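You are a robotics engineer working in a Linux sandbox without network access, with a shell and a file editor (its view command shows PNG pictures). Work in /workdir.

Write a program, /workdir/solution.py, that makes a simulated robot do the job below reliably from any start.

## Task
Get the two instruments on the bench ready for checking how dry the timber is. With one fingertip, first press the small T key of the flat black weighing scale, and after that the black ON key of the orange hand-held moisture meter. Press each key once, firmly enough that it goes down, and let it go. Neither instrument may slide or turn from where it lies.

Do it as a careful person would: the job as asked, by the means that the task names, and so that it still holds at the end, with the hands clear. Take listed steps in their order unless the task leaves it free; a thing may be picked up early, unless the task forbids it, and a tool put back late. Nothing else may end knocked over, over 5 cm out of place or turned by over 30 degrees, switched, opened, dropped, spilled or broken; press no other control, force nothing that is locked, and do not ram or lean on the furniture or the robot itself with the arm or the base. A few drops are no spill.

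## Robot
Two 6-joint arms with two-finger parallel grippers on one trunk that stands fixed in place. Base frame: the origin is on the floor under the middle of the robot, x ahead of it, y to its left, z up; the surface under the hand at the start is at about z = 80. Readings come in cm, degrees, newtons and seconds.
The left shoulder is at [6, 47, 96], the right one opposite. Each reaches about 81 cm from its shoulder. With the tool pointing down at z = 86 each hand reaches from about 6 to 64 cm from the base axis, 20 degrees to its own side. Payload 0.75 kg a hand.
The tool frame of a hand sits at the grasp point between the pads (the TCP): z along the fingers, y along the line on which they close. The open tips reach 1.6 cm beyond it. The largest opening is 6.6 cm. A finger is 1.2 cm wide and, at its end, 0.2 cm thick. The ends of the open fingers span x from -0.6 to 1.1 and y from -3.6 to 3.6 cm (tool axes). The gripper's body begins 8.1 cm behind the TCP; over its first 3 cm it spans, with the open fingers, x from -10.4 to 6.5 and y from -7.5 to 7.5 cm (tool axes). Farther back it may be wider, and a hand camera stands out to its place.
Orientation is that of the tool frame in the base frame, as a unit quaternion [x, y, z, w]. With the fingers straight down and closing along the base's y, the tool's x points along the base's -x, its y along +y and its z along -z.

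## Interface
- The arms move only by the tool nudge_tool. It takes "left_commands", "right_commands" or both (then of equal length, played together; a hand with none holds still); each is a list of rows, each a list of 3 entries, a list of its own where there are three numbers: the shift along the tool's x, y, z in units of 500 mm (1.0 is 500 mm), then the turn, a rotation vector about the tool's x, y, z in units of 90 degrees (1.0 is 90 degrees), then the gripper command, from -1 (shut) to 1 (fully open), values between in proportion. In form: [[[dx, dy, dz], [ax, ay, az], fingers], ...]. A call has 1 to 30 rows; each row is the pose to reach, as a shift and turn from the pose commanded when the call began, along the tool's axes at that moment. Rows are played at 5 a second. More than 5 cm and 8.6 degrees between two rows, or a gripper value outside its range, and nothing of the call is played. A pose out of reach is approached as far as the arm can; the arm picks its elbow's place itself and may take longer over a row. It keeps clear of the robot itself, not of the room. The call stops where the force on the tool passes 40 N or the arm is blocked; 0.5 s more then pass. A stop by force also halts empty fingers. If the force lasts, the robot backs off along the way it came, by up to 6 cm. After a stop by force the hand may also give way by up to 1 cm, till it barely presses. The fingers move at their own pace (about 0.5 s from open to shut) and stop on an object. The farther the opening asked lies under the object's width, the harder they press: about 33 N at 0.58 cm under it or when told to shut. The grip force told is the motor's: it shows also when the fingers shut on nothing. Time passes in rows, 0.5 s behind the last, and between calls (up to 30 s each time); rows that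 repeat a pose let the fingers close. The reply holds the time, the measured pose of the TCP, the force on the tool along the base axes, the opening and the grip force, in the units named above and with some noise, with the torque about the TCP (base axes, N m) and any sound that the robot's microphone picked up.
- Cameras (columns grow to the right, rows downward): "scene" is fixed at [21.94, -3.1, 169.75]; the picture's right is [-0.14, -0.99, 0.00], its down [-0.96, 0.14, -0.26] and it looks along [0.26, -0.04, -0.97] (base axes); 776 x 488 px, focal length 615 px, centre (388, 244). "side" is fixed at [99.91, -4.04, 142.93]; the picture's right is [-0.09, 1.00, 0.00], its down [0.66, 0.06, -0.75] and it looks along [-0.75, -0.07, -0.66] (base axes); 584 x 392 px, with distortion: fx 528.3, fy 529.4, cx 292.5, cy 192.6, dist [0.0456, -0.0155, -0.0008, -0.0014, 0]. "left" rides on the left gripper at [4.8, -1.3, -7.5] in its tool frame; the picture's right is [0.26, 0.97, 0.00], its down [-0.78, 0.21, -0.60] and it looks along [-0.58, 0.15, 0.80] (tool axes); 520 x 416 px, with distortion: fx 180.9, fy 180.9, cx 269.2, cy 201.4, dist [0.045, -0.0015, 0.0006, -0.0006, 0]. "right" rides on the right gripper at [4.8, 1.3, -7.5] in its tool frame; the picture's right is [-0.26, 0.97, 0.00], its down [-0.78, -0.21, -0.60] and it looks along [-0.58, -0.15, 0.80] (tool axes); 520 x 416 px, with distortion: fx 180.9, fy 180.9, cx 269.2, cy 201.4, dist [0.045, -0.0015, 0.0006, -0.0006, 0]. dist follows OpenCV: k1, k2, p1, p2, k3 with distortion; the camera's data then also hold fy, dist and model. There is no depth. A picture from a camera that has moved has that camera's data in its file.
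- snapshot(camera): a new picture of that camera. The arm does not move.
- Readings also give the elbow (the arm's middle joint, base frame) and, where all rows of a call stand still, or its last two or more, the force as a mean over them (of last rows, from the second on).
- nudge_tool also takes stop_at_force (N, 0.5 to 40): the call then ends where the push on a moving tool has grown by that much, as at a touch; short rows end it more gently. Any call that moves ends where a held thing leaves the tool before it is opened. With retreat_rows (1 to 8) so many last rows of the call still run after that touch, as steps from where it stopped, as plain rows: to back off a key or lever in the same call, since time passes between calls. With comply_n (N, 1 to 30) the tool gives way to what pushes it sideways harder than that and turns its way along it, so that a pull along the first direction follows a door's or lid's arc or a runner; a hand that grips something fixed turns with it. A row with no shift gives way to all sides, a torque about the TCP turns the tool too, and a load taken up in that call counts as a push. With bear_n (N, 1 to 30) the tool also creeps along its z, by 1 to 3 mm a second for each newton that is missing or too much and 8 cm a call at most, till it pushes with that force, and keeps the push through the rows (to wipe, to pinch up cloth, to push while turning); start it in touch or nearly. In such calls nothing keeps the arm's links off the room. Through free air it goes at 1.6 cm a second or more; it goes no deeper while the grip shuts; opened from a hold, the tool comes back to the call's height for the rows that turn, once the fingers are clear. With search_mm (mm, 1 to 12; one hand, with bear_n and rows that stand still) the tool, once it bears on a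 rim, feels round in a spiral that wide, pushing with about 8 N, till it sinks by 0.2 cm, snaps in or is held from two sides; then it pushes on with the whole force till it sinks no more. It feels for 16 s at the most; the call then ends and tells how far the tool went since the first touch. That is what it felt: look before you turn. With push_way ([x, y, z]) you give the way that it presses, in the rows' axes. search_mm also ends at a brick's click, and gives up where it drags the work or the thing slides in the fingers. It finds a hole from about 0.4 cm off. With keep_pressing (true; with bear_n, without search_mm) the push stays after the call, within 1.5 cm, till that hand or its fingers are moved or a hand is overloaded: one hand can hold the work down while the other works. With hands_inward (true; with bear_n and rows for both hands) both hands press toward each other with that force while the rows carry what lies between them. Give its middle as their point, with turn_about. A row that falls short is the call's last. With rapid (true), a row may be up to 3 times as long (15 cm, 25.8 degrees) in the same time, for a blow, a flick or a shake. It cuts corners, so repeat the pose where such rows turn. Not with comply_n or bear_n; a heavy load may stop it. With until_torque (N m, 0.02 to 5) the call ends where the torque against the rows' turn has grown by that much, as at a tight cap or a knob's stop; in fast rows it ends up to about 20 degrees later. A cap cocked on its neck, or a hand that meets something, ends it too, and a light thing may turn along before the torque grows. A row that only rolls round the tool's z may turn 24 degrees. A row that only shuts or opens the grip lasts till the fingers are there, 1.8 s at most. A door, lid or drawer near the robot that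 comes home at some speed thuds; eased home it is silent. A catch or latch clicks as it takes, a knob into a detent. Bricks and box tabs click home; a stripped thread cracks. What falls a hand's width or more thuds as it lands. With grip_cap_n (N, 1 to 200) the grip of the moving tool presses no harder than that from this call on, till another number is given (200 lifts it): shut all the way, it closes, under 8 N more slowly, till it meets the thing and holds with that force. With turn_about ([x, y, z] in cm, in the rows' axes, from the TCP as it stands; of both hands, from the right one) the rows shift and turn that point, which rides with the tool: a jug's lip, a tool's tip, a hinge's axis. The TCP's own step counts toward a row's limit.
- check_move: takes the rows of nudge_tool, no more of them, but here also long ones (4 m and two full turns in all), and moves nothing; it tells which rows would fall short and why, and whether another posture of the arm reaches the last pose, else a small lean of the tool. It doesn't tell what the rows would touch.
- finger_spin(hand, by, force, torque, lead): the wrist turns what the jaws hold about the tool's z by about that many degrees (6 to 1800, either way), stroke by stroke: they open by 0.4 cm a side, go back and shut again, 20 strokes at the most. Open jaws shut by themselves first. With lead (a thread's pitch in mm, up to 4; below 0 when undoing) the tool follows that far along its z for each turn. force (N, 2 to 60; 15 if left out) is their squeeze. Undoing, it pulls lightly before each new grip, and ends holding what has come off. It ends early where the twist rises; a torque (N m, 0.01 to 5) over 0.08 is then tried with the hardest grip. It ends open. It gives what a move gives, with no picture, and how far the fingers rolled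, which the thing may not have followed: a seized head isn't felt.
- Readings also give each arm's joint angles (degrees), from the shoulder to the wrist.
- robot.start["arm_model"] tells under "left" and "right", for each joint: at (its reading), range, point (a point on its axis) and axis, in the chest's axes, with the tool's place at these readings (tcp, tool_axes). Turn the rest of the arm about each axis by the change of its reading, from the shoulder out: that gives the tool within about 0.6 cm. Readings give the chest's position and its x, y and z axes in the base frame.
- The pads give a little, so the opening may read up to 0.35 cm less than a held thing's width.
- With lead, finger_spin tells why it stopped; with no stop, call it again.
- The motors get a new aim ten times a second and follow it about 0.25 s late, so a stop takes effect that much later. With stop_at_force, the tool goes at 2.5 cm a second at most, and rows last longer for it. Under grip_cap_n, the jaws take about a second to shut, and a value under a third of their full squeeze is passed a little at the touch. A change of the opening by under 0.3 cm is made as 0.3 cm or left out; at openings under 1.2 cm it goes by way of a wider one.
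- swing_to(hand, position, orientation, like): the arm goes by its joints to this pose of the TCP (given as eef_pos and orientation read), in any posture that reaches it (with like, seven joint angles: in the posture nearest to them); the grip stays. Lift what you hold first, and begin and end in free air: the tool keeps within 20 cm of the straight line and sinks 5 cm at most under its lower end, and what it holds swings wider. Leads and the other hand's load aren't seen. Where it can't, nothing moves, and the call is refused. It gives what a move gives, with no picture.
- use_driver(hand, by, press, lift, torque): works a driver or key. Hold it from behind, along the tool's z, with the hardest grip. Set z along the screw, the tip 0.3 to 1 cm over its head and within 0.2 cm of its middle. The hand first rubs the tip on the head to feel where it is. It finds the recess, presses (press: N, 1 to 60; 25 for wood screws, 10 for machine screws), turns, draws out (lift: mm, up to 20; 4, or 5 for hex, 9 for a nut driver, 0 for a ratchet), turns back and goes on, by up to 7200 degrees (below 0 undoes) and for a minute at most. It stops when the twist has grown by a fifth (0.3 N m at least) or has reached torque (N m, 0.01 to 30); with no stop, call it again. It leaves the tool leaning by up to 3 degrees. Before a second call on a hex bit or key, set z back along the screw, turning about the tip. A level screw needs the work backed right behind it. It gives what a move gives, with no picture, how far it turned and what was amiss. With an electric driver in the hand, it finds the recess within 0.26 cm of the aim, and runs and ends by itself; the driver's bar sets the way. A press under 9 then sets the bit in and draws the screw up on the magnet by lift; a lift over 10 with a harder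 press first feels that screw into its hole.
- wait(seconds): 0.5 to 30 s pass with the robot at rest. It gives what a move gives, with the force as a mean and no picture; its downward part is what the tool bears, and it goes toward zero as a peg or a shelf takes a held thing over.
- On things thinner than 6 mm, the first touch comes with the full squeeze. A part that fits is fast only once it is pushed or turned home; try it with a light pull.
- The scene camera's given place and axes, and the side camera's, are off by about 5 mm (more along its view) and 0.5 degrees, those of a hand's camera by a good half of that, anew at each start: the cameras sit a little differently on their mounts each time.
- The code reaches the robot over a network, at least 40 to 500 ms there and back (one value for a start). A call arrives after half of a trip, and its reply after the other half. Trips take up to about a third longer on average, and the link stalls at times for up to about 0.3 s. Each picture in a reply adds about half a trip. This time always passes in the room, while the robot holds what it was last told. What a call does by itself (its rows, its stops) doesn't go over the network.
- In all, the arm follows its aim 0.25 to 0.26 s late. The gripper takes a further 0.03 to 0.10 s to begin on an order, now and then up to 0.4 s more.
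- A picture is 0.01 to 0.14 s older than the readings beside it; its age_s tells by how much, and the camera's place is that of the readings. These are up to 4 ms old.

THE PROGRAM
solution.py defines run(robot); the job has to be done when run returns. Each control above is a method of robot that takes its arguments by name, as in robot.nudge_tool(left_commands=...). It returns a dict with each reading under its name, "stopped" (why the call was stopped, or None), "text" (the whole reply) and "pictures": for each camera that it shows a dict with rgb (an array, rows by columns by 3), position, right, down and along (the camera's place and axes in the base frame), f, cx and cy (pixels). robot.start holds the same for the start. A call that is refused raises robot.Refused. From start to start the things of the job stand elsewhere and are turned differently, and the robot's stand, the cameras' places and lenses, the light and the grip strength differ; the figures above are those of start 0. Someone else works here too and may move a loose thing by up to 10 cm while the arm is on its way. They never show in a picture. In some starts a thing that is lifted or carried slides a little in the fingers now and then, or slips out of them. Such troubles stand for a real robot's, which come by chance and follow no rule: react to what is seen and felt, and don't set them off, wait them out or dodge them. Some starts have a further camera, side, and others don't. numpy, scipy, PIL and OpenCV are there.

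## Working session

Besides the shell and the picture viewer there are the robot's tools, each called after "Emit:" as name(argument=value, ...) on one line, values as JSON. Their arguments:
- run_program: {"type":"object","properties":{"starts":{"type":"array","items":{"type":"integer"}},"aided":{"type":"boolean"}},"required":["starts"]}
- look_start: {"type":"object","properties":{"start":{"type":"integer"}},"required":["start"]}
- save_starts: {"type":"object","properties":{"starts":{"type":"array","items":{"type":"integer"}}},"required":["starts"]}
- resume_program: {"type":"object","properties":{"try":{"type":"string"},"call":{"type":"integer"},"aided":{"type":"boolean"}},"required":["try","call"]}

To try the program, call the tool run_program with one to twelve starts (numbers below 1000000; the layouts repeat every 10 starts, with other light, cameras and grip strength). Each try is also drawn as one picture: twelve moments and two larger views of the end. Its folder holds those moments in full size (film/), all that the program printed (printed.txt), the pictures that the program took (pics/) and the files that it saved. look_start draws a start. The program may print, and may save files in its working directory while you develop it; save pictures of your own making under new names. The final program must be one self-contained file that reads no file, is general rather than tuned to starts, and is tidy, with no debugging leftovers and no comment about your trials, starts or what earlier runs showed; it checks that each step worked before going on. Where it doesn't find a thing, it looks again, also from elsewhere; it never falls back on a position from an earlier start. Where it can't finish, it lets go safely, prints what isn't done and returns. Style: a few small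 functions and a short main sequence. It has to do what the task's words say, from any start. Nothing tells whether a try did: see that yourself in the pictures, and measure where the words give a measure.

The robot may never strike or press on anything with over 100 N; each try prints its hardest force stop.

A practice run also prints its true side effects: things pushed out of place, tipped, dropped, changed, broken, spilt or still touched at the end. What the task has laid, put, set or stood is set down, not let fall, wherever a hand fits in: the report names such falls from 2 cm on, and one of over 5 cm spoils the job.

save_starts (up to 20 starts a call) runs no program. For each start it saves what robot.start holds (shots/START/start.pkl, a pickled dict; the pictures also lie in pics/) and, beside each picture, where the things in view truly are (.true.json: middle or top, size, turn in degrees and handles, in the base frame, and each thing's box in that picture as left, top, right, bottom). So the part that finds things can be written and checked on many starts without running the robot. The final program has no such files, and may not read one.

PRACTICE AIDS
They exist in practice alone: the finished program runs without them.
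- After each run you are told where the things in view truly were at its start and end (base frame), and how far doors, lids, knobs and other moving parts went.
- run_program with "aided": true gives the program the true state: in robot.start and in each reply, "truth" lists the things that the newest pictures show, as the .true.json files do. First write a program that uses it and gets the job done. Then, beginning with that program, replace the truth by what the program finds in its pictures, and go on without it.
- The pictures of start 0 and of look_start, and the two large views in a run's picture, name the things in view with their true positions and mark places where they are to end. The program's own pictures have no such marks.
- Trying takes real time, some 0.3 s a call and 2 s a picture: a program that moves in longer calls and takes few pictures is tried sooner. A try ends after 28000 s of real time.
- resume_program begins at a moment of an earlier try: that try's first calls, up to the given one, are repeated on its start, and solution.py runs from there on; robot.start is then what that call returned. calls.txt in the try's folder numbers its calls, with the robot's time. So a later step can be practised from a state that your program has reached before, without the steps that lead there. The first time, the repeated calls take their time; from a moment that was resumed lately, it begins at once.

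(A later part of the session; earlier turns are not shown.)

Emit:
run_program(starts=[84420,95531,106642,217753,328864,439975,541086,652197,763208,874319])

```text
start 84420: the program ran to its end; ended at 66 s after 40 calls; force stops 0; side effects: none; picture: runs/019_start84420/film.png
truly, at the start (base frame, cm): kitchen scale tare button middle [56.5, -23.6, 81.9], slid to -0.0 (shut 0.0, open 0.2); meter power button middle [46.0, 8.2, 82.3], slid to -0.0 (shut 0.0, open 0.2); kitchen scale middle [51.0, -15.0, 80.9], turned 0.0 degrees; moisture meter middle [44.0, 4.6, 81.1], turned -119.0 degrees; paint brush middle [56.5, -34.0, 80.7], turned -88.0 degrees; wax tin lid middle [64.0, -38.0, 83.2], turned -90.0 degrees; wax tin middle [64.0, -38.0, 81.7], turned -90.0 degrees; medium sanding block middle [67.9, 10.0, 81.3], turned -5.0 degrees; coarse sanding block middle [67.5, 18.5, 81.3], turned -3.0 degrees; fine sanding block middle [68.3, 1.5, 81.3], turned -1.0 degrees; oak bowl middle [73.0, -22.0, 82.9], turned -90.0 degrees
truly, at the end (base frame, cm): kitchen scale tare button middle [56.5, -23.6, 81.9], slid to -0.0 (shut 0.0, open 0.2); meter power button middle [46.0, 8.2, 82.3], slid to -0.0 (shut 0.0, open 0.2); kitchen scale middle [51.0, -15.0, 80.9], turned 0.0 degrees; moisture meter middle [44.0, 4.6, 81.1], turned -118.0 degrees; paint brush middle [56.5, -34.0, 80.7], turned -88.0 degrees; parting tool middle [58.1, 67.0, 81.7], turned 89.0 degrees; wax tin lid middle [64.0, -38.0, 83.2], turned -90.0 degrees; wax tin middle [64.0, -38.0, 81.7], turned -90.0 degrees; bowl gouge middle [65.8, 54.0, 81.7], turned 91.0 degrees
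truly, parts that move: kitchen scale tare button slides from 0 (shut) to 2 (open) mm: -0 at the start, -0 to 2 on the way, -0 at the end; meter power button slides from 0 (shut) to 2 (open) mm: -0 at the start, -0 to 1.5 on the way, -0 at the end
Pressed the T key; the scale lies as it lay.
Pressed the ON key; the moisture meter lies as it lay.
The meter's display is on.

start 95531: the program ran to its end; ended at 55 s after 42 calls; force stops 0; side effects: none; picture: runs/019_start95531/film.png
truly, at the start (base frame, cm): kitchen scale tare button middle [51.5, -18.6, 81.9], slid to -0.0 (shut 0.0, open 0.2); meter power button middle [34.8, 6.5, 82.3], slid to -0.0 (shut 0.0, open 0.2); kitchen scale middle [46.0, -10.0, 80.9], turned 0.0 degrees; moisture meter middle [35.4, 10.6, 81.1], turned 82.0 degrees; paint brush middle [51.5, -29.0, 80.7], turned -88.0 degrees; fine sanding block middle [63.3, 6.5, 81.3], turned -1.0 degrees; medium sanding block middle [62.9, 15.0, 81.3], turned -5.0 degrees; wax tin lid middle [59.0, -33.0, 83.2], turned -90.0 degrees; coarse sanding block middle [62.5, 23.5, 81.3], turned -3.0 degrees; wax tin middle [59.0, -33.0, 81.7], turned -90.0 degrees; oak bowl middle [68.0, -17.0, 82.9], turned -90.0 degrees; felt buffer middle [73.5, 11.0, 82.4], turned -90.0 degrees; wax stick middle [71.5, 23.0, 81.0], turned -82.0 degrees
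truly, at the end (base frame, cm): kitchen scale tare button middle [51.5, -18.6, 81.9], slid to -0.0 (shut 0.0, open 0.2); meter power button middle [34.8, 6.5, 82.3], slid to -0.0 (shut 0.0, open 0.2); kitchen scale middle [46.0, -10.0, 80.9], turned 0.0 degrees; moisture meter middle [35.4, 10.6, 81.1], turned 82.0 degrees; paint brush middle [51.5, -29.0, 80.7], turned -88.0 degrees; wax tin lid middle [59.0, -33.0, 83.2], turned -90.0 degrees; wax tin middle [59.0, -33.0, 81.7], turned -90.0 degrees; bowl gouge middle [60.8, 59.0, 81.7], turned 91.0 degrees; parting tool middle [53.1, 72.0, 81.7], turned 89.0 degrees
truly, parts that move: kitchen scale tare button slides from 0 (shut) to 2 (open) mm: -0 at the start, -0 to 2 on the way, -0 at the end; meter power button slides from 0 (shut) to 2 (open) mm: -0 at the start, -0 to 1.5 on the way, -0 at the end
Pressed the T key; the scale lies as it lay.
Pressed the ON key; the moisture meter lies as it lay.
The meter's display is on.

start 106642: the program ran to its end; ended at 58 s after 40 calls; force stops 0; side effects: none; picture: runs/019_start106642/film.png
truly, at the start (base frame, cm): kitchen scale tare button middle [23.2, -16.0, 81.9], slid to -0.0 (shut 0.0, open 0.2); meter power button middle [43.4, 9.5, 82.3], slid to -0.0 (shut 0.0, open 0.2); kitchen scale middle [33.2, -13.8, 80.9], turned -110.0 degrees; moisture meter middle [47.4, 10.4, 81.1], turned 12.0 degrees; paint brush middle [51.5, -34.0, 80.7], turned -88.0 degrees; wax tin lid middle [59.0, -38.0, 83.2], turned -90.0 degrees; medium sanding block middle [62.9, 10.0, 81.3], turned -5.0 degrees; wax tin middle [59.0, -38.0, 81.7], turned -90.0 degrees; fine sanding block middle [63.3, 1.5, 81.3], turned -1.0 degrees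; coarse sanding block middle [62.5, 18.5, 81.3], turned -3.0 degrees; oak bowl middle [68.0, -22.0, 82.9], turned -90.0 degrees; felt wax block middle [70.0, -37.5, 81.1]; wax stick middle [71.5, 18.0, 81.0], turned -82.0 degrees; felt buffer middle [73.5, 6.0, 82.4], turned -90.0 degrees
truly, at the end (base frame, cm): kitchen scale tare button middle [23.2, -16.0, 81.9], slid to -0.0 (shut 0.0, open 0.2); meter power button middle [43.4, 9.5, 82.3], slid to -0.0 (shut 0.0, open 0.2); kitchen scale middle [33.2, -13.8, 80.9], turned -110.0 degrees; moisture meter middle [47.4, 10.4, 81.1], turned 12.0 degrees; paint brush middle [51.5, -34.0, 80.7], turned -88.0 degrees; wax tin lid middle [59.0, -38.0, 83.2], turned -90.0 degrees; wax tin middle [59.0, -38.0, 81.7], turned -90.0 degrees; parting tool middle [53.2, 67.0, 81.7], turned 89.0 degrees; bowl gouge middle [60.8, 54.0, 81.7], turned 91.0 degrees
truly, parts that move: kitchen scale tare button slides from 0 (shut) to 2 (open) mm: -0 at the start, -0 to 2 on the way, -0 at the end; meter power button slides from 0 (shut) to 2 (open) mm: -0 at the start, -0 to 1.5 on the way, -0 at the end
Pressed the T key; the scale lies as it lay.
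Pressed the ON key; the moisture meter lies as it lay.
The meter's display is on.

start 217753: the program ran to its end; ended at 67 s after 48 calls; force stops 0; side effects: none; picture: runs/019_start217753/film.png
truly, at the start (base frame, cm): kitchen scale tare button middle [28.0, -16.6, 81.9], slid to -0.0 (shut 0.0, open 0.2); meter power button middle [37.7, 4.1, 82.3], slid to -0.0 (shut 0.0, open 0.2); kitchen scale middle [36.5, -10.9, 80.9], turned -89.0 degrees; moisture meter middle [35.2, 7.5, 81.1], turned 126.0 degrees; paint brush middle [51.5, -29.0, 80.7], turned -88.0 degrees; wax tin lid middle [59.0, -33.0, 83.2], turned -90.0 degrees; wax tin middle [59.0, -33.0, 81.7], turned -90.0 degrees; fine sanding block middle [63.3, 6.5, 81.3], turned -1.0 degrees; medium sanding block middle [62.9, 15.0, 81.3], turned -5.0 degrees; felt wax block middle [70.0, -32.5, 81.1]; oak bowl middle [68.0, -17.0, 82.9], turned -90.0 degrees; coarse sanding block middle [62.5, 23.5, 81.3], turned -3.0 degrees; felt buffer middle [73.5, 11.0, 82.4], turned -90.0 degrees; wax stick middle [71.5, 23.0, 81.0], turned -82.0 degrees
truly, at the end (base frame, cm): kitchen scale tare button middle [28.0, -16.6, 81.9], slid to -0.0 (shut 0.0, open 0.2); meter power button middle [37.6, 4.0, 82.3], slid to -0.0 (shut 0.0, open 0.2); kitchen scale middle [36.5, -10.9, 80.9], turned -89.0 degrees; moisture meter middle [35.2, 7.4, 81.1], turned 126.0 degrees; paint brush middle [51.5, -29.0, 80.7], turned -88.0 degrees; wax tin lid middle [59.0, -33.0, 83.2], turned -90.0 degrees; wax tin middle [59.0, -33.0, 81.7], turned -90.0 degrees; bowl gouge middle [60.8, 59.0, 81.7], turned 91.0 degrees; parting tool middle [53.1, 72.0, 81.7], turned 89.0 degrees
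truly, parts that move: kitchen scale tare button slides from 0 (shut) to 2 (open) mm: -0 at the start, -0 to 2 on the way, -0 at the end; meter power button slides from 0 (shut) to 2 (open) mm: -0 at the start, -0 to 1.5 on the way, -0 at the end
Pressed the T key; the scale lies as it lay.
Pressed the ON key; the moisture meter lies as it lay.
The meter's display is on.

start 328864: the program ran to its end; ended at 57 s after 42 calls; force stops 0; side effects: none; picture: runs/019_start328864/film.png
truly, at the start (base frame, cm): kitchen scale tare button middle [40.2, -10.8, 81.9], slid to -0.0 (shut 0.0, open 0.2); meter power button middle [42.0, 19.8, 82.3], slid to -0.0 (shut 0.0, open 0.2); kitchen scale middle [32.1, -17.1, 80.9], turned 95.0 degrees; moisture meter middle [42.4, 15.7, 81.1], turned -85.0 degrees; coarse sanding block middle [62.5, 18.5, 81.3], turned -3.0 degrees; medium sanding block middle [62.9, 10.0, 81.3], turned -5.0 degrees; fine sanding block middle [63.3, 1.5, 81.3], turned -1.0 degrees; paint brush middle [51.5, -34.0, 80.7], turned -88.0 degrees
truly, at the end (base frame, cm): kitchen scale tare button middle [40.2, -10.8, 81.9], slid to -0.0 (shut 0.0, open 0.2); meter power button middle [41.9, 19.8, 82.3], slid to -0.0 (shut 0.0, open 0.2); kitchen scale middle [32.1, -17.1, 80.9], turned 95.0 degrees; moisture meter middle [42.3, 15.7, 81.1], turned -85.0 degrees; paint brush middle [51.5, -34.0, 80.7], turned -88.0 degrees; wax tin lid middle [59.0, -38.0, 83.2], turned -90.0 degrees; wax tin middle [59.0, -38.0, 81.7], turned -90.0 degrees; parting tool middle [53.1, 67.0, 81.7], turned 89.0 degrees; bowl gouge middle [60.8, 54.0, 81.7], turned 91.0 degrees
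truly, parts that move: kitchen scale tare button slides from 0 (shut) to 2 (open) mm: -0 at the start, -0 to 2 on the way, -0 at the end; meter power button slides from 0 (shut) to 2 (open) mm: -0 at the start, -0 to 1.5 on the way, -0 at the end
Pressed the T key; the scale lies as it lay.
Pressed the ON key; the moisture meter lies as it lay.
The meter's display is on.

start 439975: the program ran to its end; ended at 52 s after 40 calls; force stops 0; side effects: none; picture: runs/019_start439975/film.png
truly, at the start (base frame, cm): kitchen scale tare button middle [33.7, -3.8, 81.9], slid to -0.0 (shut 0.0, open 0.2); meter power button middle [38.3, 15.3, 82.3], slid to -0.0 (shut 0.0, open 0.2); kitchen scale middle [43.8, -2.4, 80.9], turned -115.0 degrees; moisture meter middle [37.0, 19.2, 81.1], turned 109.0 degrees; paint brush middle [51.5, -29.0, 80.7], turned -88.0 degrees; wax tin lid middle [59.0, -33.0, 83.2], turned -90.0 degrees; wax tin middle [59.0, -33.0, 81.7], turned -90.0 degrees; oak bowl middle [68.0, -17.0, 82.9], turned -90.0 degrees; medium sanding block middle [62.9, 15.0, 81.3], turned -5.0 degrees; fine sanding block middle [63.3, 6.5, 81.3], turned -1.0 degrees; coarse sanding block middle [62.5, 23.5, 81.3], turned -3.0 degrees
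truly, at the end (base frame, cm): kitchen scale tare button middle [33.7, -3.8, 81.9], slid to -0.0 (shut 0.0, open 0.2); meter power button middle [38.3, 15.3, 82.3], slid to -0.0 (shut 0.0, open 0.2); kitchen scale middle [43.8, -2.4, 80.9], turned -115.0 degrees; moisture meter middle [37.0, 19.2, 81.1], turned 109.0 degrees; paint brush middle [51.5, -29.0, 80.7], turned -88.0 degrees; wax tin lid middle [59.0, -33.0, 83.2], turned -90.0 degrees; wax tin middle [59.0, -33.0, 81.7], turned -90.0 degrees; bowl gouge middle [60.9, 59.0, 81.7], turned 91.0 degrees; parting tool middle [53.2, 72.0, 81.7], turned 89.0 degrees
truly, parts that move: kitchen scale tare button slides from 0 (shut) to 2 (open) mm: -0 at the start, -0 to 2 on the way, -0 at the end; meter power button slides from 0 (shut) to 2 (open) mm: -0 at the start, -0 to 1.5 on the way, -0 at the end
Pressed the T key; the scale lies as it lay.
Pressed the ON key; the moisture meter lies as it lay.
The meter's display is on.

start 541086: the program ran to its end; ended at 73 s after 42 calls; force stops 0; side effects: none; picture: runs/019_start541086/film.png
truly, at the start (base frame, cm): kitchen scale tare button middle [51.5, -23.6, 81.9], slid to -0.0 (shut 0.0, open 0.2); meter power button middle [34.8, 2.9, 82.3], slid to -0.0 (shut 0.0, open 0.2); kitchen scale middle [46.0, -15.0, 80.9], turned 0.0 degrees; moisture meter middle [37.1, 6.3, 81.1], turned 55.0 degrees; paint brush middle [51.5, -34.0, 80.7], turned -88.0 degrees; wax tin lid middle [59.0, -38.0, 83.2], turned -90.0 degrees; wax tin middle [59.0, -38.0, 81.7], turned -90.0 degrees; fine sanding block middle [63.3, 1.5, 81.3], turned -1.0 degrees; felt wax block middle [70.0, -37.5, 81.1]; medium sanding block middle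 [62.9, 10.0, 81.3], turned -5.0 degrees; oak bowl middle [68.0, -22.0, 82.9], turned -90.0 degrees; coarse sanding block middle [62.5, 18.5, 81.3], turned -3.0 degrees; felt buffer middle [73.5, 6.0, 82.4], turned -90.0 degrees; wax stick middle [71.5, 18.0, 81.0], turned -82.0 degrees
truly, at the end (base frame, cm): kitchen scale tare button middle [51.5, -23.6, 81.9], slid to -0.0 (shut 0.0, open 0.2); meter power button middle [34.8, 2.9, 82.3], slid to -0.0 (shut 0.0, open 0.2); kitchen scale middle [46.0, -15.0, 80.9], turned 0.0 degrees; moisture meter middle [37.2, 6.3, 81.1], turned 55.0 degrees; paint brush middle [51.5, -34.0, 80.7], turned -88.0 degrees; wax tin lid middle [59.0, -38.0, 83.2], turned -90.0 degrees; parting tool middle [53.2, 67.0, 81.7], turned 89.0 degrees; wax tin middle [59.0, -38.0, 81.7], turned -90.0 degrees; bowl gouge middle [60.8, 54.0, 81.7], turned 91.0 degrees
truly, parts that move: kitchen scale tare button slides from 0 (shut) to 2 (open) mm: -0 at the start, -0 to 2 on the way, -0 at the end; meter power button slides from 0 (shut) to 2 (open) mm: -0 at the start, -0 to 1.5 on the way, -0 at the end; grinder switch turns from 0 (shut) to 44 (open) degrees: -0 at the start, -0 to -0 on the way, -0 at the end
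Pressed the T key; the scale lies as it lay.
Pressed the ON key; the moisture meter lies as it lay.
The meter's display is on.

start 652197: the program ran to its end; ended at 65 s after 38 calls; force stops 0; side effects: none; picture: runs/019_start652197/film.png
truly, at the start (base frame, cm): kitchen scale tare button middle [51.1, -8.9, 81.9], slid to -0.0 (shut 0.0, open 0.2); meter power button middle [37.3, 2.6, 82.3], slid to -0.0 (shut 0.0, open 0.2); kitchen scale middle [42.8, -14.8, 80.9], turned 93.0 degrees; moisture meter middle [41.4, 2.3, 81.1], turned -4.0 degrees; medium sanding block middle [62.9, 10.0, 81.3], turned -5.0 degrees; coarse sanding block middle [62.5, 18.5, 81.3], turned -3.0 degrees; fine sanding block middle [63.3, 1.5, 81.3], turned -1.0 degrees; paint brush middle [51.5, -34.0, 80.7], turned -88.0 degrees; wax stick middle [71.5, 18.0, 81.0], turned -82.0 degrees; felt buffer middle [73.5, 6.0, 82.4], turned -90.0 degrees; wax tin lid middle [59.0, -38.0, 83.2], turned -90.0 degrees; wax tin middle [59.0, -38.0, 81.7], turned -90.0 degrees
truly, at the end (base frame, cm): kitchen scale tare button middle [51.1, -8.9, 81.9], slid to -0.0 (shut 0.0, open 0.2); meter power button middle [37.3, 2.6, 82.3], slid to -0.0 (shut 0.0, open 0.2); kitchen scale middle [42.8, -14.8, 80.9], turned 93.0 degrees; moisture meter middle [41.5, 2.3, 81.1], turned -3.0 degrees; paint brush middle [51.5, -34.0, 80.7], turned -88.0 degrees; wax tin lid middle [59.0, -38.0, 83.2], turned -90.0 degrees; wax tin middle [59.0, -38.0, 81.7], turned -90.0 degrees; bowl gouge middle [60.8, 54.0, 81.7], turned 91.0 degrees
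truly, parts that move: kitchen scale tare button slides from 0 (shut) to 2 (open) mm: -0 at the start, -0 to 2 on the way, -0 at the end; meter power button slides from 0 (shut) to 2 (open) mm: -0 at the start, -0 to 1.5 on the way, -0 at the end
Pressed the T key; the scale lies as it lay.
Pressed the ON key; the moisture meter lies as it lay.
The meter's display is on.

start 763208: the program ran to its end; ended at 65 s after 38 calls; force stops 0; side effects: none; picture: runs/019_start763208/film.png
truly, at the start (base frame, cm): kitchen scale tare button middle [35.7, -16.2, 81.9], slid to -0.0 (shut 0.0, open 0.2); meter power button middle [34.0, 18.2, 82.3], slid to -0.0 (shut 0.0, open 0.2); kitchen scale middle [32.9, -6.4, 80.9], turned -17.0 degrees; moisture meter middle [35.4, 22.1, 81.1], turned 71.0 degrees; paint brush middle [51.5, -24.0, 80.7], turned -88.0 degrees; wax tin lid middle [59.0, -28.0, 83.2], turned -90.0 degrees; wax tin middle [59.0, -28.0, 81.7], turned -90.0 degrees; oak bowl middle [68.0, -12.0, 82.9], turned -90.0 degrees; medium sanding block middle [62.9, 20.0, 81.3], turned -5.0 degrees; fine sanding block middle [63.3, 11.5, 81.3], turned -1.0 degrees; coarse sanding block middle [62.5, 28.5, 81.3], turned -3.0 degrees; felt wax block middle [70.0, -27.5, 81.1]
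truly, at the end (base frame, cm): kitchen scale tare button middle [35.7, -16.2, 81.9], slid to -0.0 (shut 0.0, open 0.2); meter power button middle [34.0, 18.2, 82.3], slid to -0.0 (shut 0.0, open 0.2); kitchen scale middle [32.9, -6.4, 80.9], turned -17.0 degrees; moisture meter middle [35.4, 22.1, 81.1], turned 71.0 degrees; paint brush middle [51.5, -24.0, 80.7], turned -88.0 degrees; wax tin lid middle [59.0, -28.0, 83.2], turned -90.0 degrees; wax tin middle [59.0, -28.0, 81.7], turned -90.0 degrees; bowl gouge middle [60.9, 64.0, 81.7], turned 91.0 degrees; coarse sanding block middle [62.5, 28.5, 81.3], turned -3.0 degrees
truly, parts that move: kitchen scale tare button slides from 0 (shut) to 2 (open) mm: -0 at the start, -0 to 2 on the way, -0 at the end; meter power button slides from 0 (shut) to 2 (open) mm: -0 at the start, -0 to 1.5 on the way, -0 at the end
Pressed the T key; the scale lies as it lay.
Pressed the ON key; the moisture meter lies as it lay.
The meter's display is on.

start 874319: the program ran to its end; ended at 67 s after 44 calls; force stops 0; side effects: none; picture: runs/019_start874319/film.png
truly, at the start (base frame, cm): kitchen scale tare button middle [51.5, -23.6, 81.9], slid to -0.0 (shut 0.0, open 0.2); meter power button middle [38.3, 11.6, 82.3], slid to -0.0 (shut 0.0, open 0.2); kitchen scale middle [46.0, -15.0, 80.9], turned 0.0 degrees; moisture meter middle [34.3, 10.6, 81.1], turned -165.0 degrees; paint brush middle [51.5, -34.0, 80.7], turned -88.0 degrees; wax tin lid middle [59.0, -38.0, 83.2], turned -90.0 degrees; wax tin middle [59.0, -38.0, 81.7], turned -90.0 degrees; oak bowl middle [68.0, -22.0, 82.9], turned -90.0 degrees; medium sanding block middle [62.9, 10.0, 81.3], turned -5.0 degrees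; coarse sanding block middle [62.5, 18.5, 81.3], turned -3.0 degrees; fine sanding block middle [63.3, 1.5, 81.3], turned -1.0 degrees; felt wax block middle [70.0, -37.5, 81.1]; wax stick middle [71.5, 18.0, 81.0], turned -82.0 degrees
truly, at the end (base frame, cm): kitchen scale tare button middle [51.5, -23.6, 81.9], slid to -0.0 (shut 0.0, open 0.2); meter power button middle [38.3, 11.7, 82.3], slid to -0.0 (shut 0.0, open 0.2); kitchen scale middle [46.0, -15.0, 80.9], turned 0.0 degrees; moisture meter middle [34.3, 10.6, 81.1], turned -165.0 degrees; paint brush middle [51.5, -34.0, 80.7], turned -88.0 degrees; wax tin lid middle [59.0, -38.0, 83.2], turned -90.0 degrees; parting tool middle [53.2, 67.0, 81.7], turned 89.0 degrees; wax tin middle [59.0, -38.0, 81.7], turned -90.0 degrees; bowl gouge middle [60.8, 54.0, 81.7], turned 91.0 degrees; skew scraper middle [66.8, 57.0, 81.8], turned 88.0 degrees
truly, parts that move: kitchen scale tare button slides from 0 (shut) to 2 (open) mm: -0 at the start, -0 to 2 on the way, -0 at the end; meter power button slides from 0 (shut) to 2 (open) mm: -0 at the start, -0 to 1.5 on the way, -0 at the end
Pressed the T key; the scale lies as it lay.
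Pressed the ON key; the moisture meter lies as it lay.
The meter's display is on.
```

```bash
cd /workdir && python3 - <<'E'
from PIL import Image, ImageDraw
import glob
ds = sorted(glob.glob('runs/019_*'))
W,H=480,300
out=Image.new('RGB',(W*4,H*3))
for i,d in enumerate(ds):
    im=Image.open(d+'/film.png').convert('RGB').crop((0,600,640,1000)).resize((W,H),Image.LANCZOS)
    ImageDraw.Draw(im).text((4,H-14),d.split('_')[-1],fill=(255,255,0))
    out.paste(im,((i%4)*W,(i//4)*H))
out.save('dev/ends_019.png')
E
cmp solution.py runs/019_start874319/solution.py && echo same
```

```text
same
```

View /workdir/dev/ends_019.png

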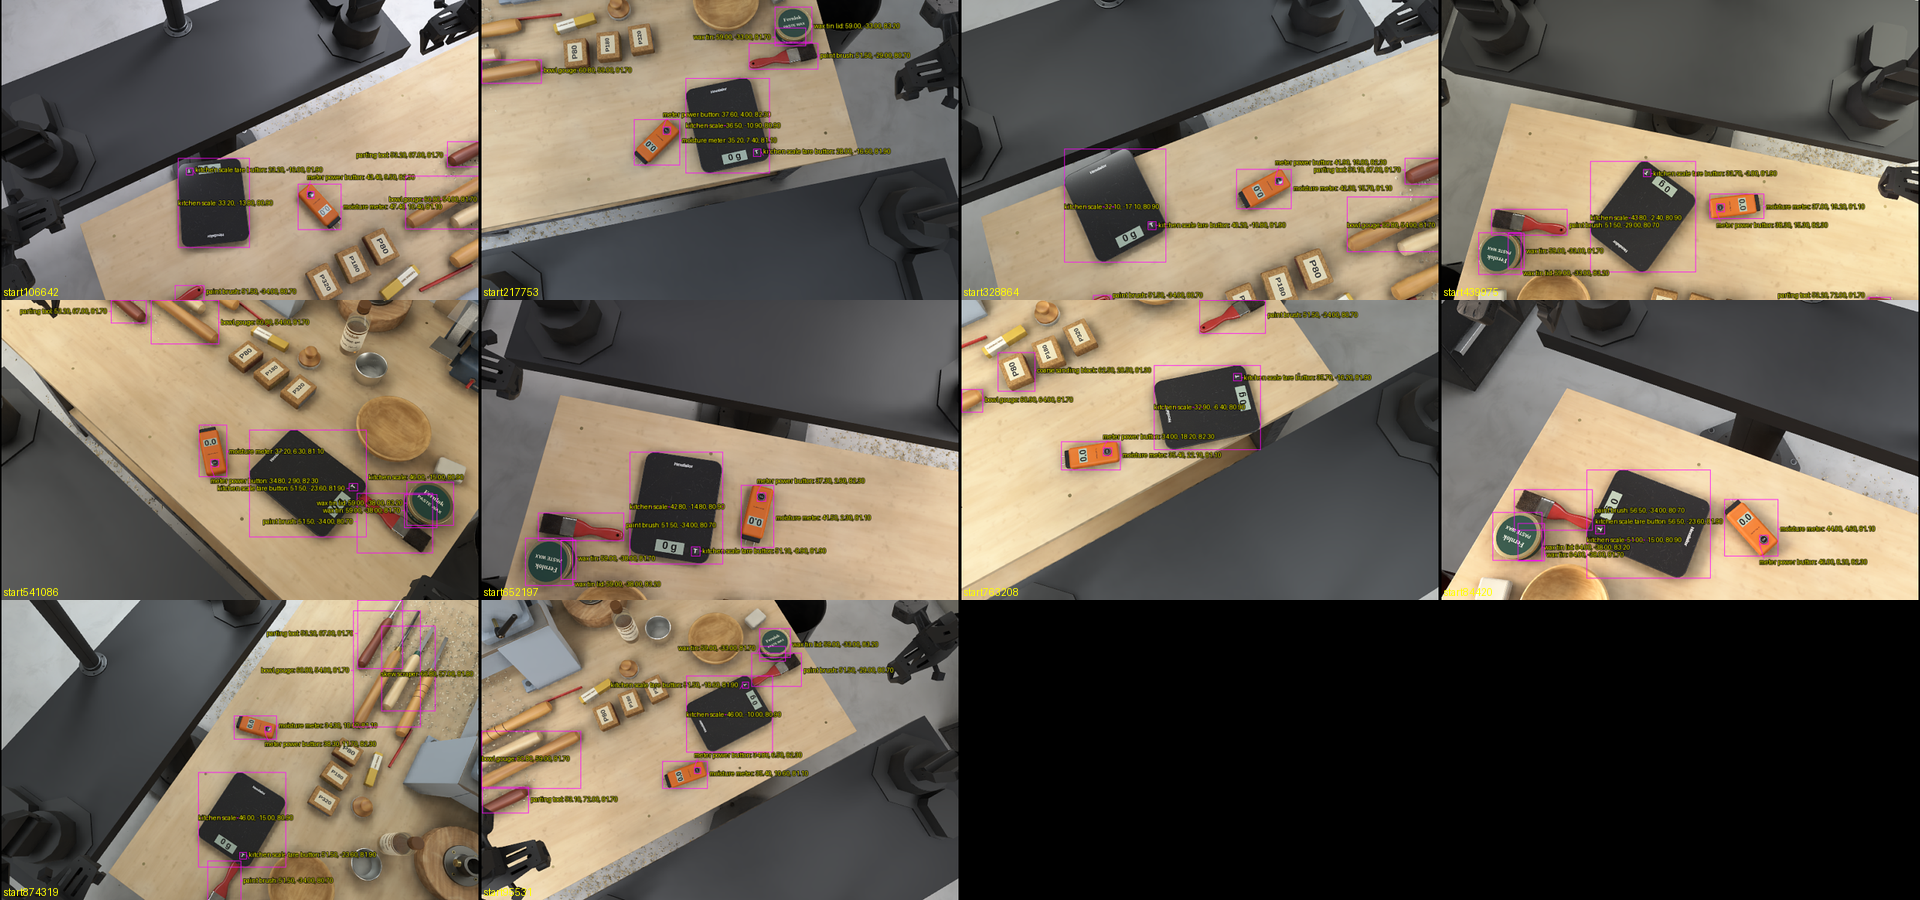

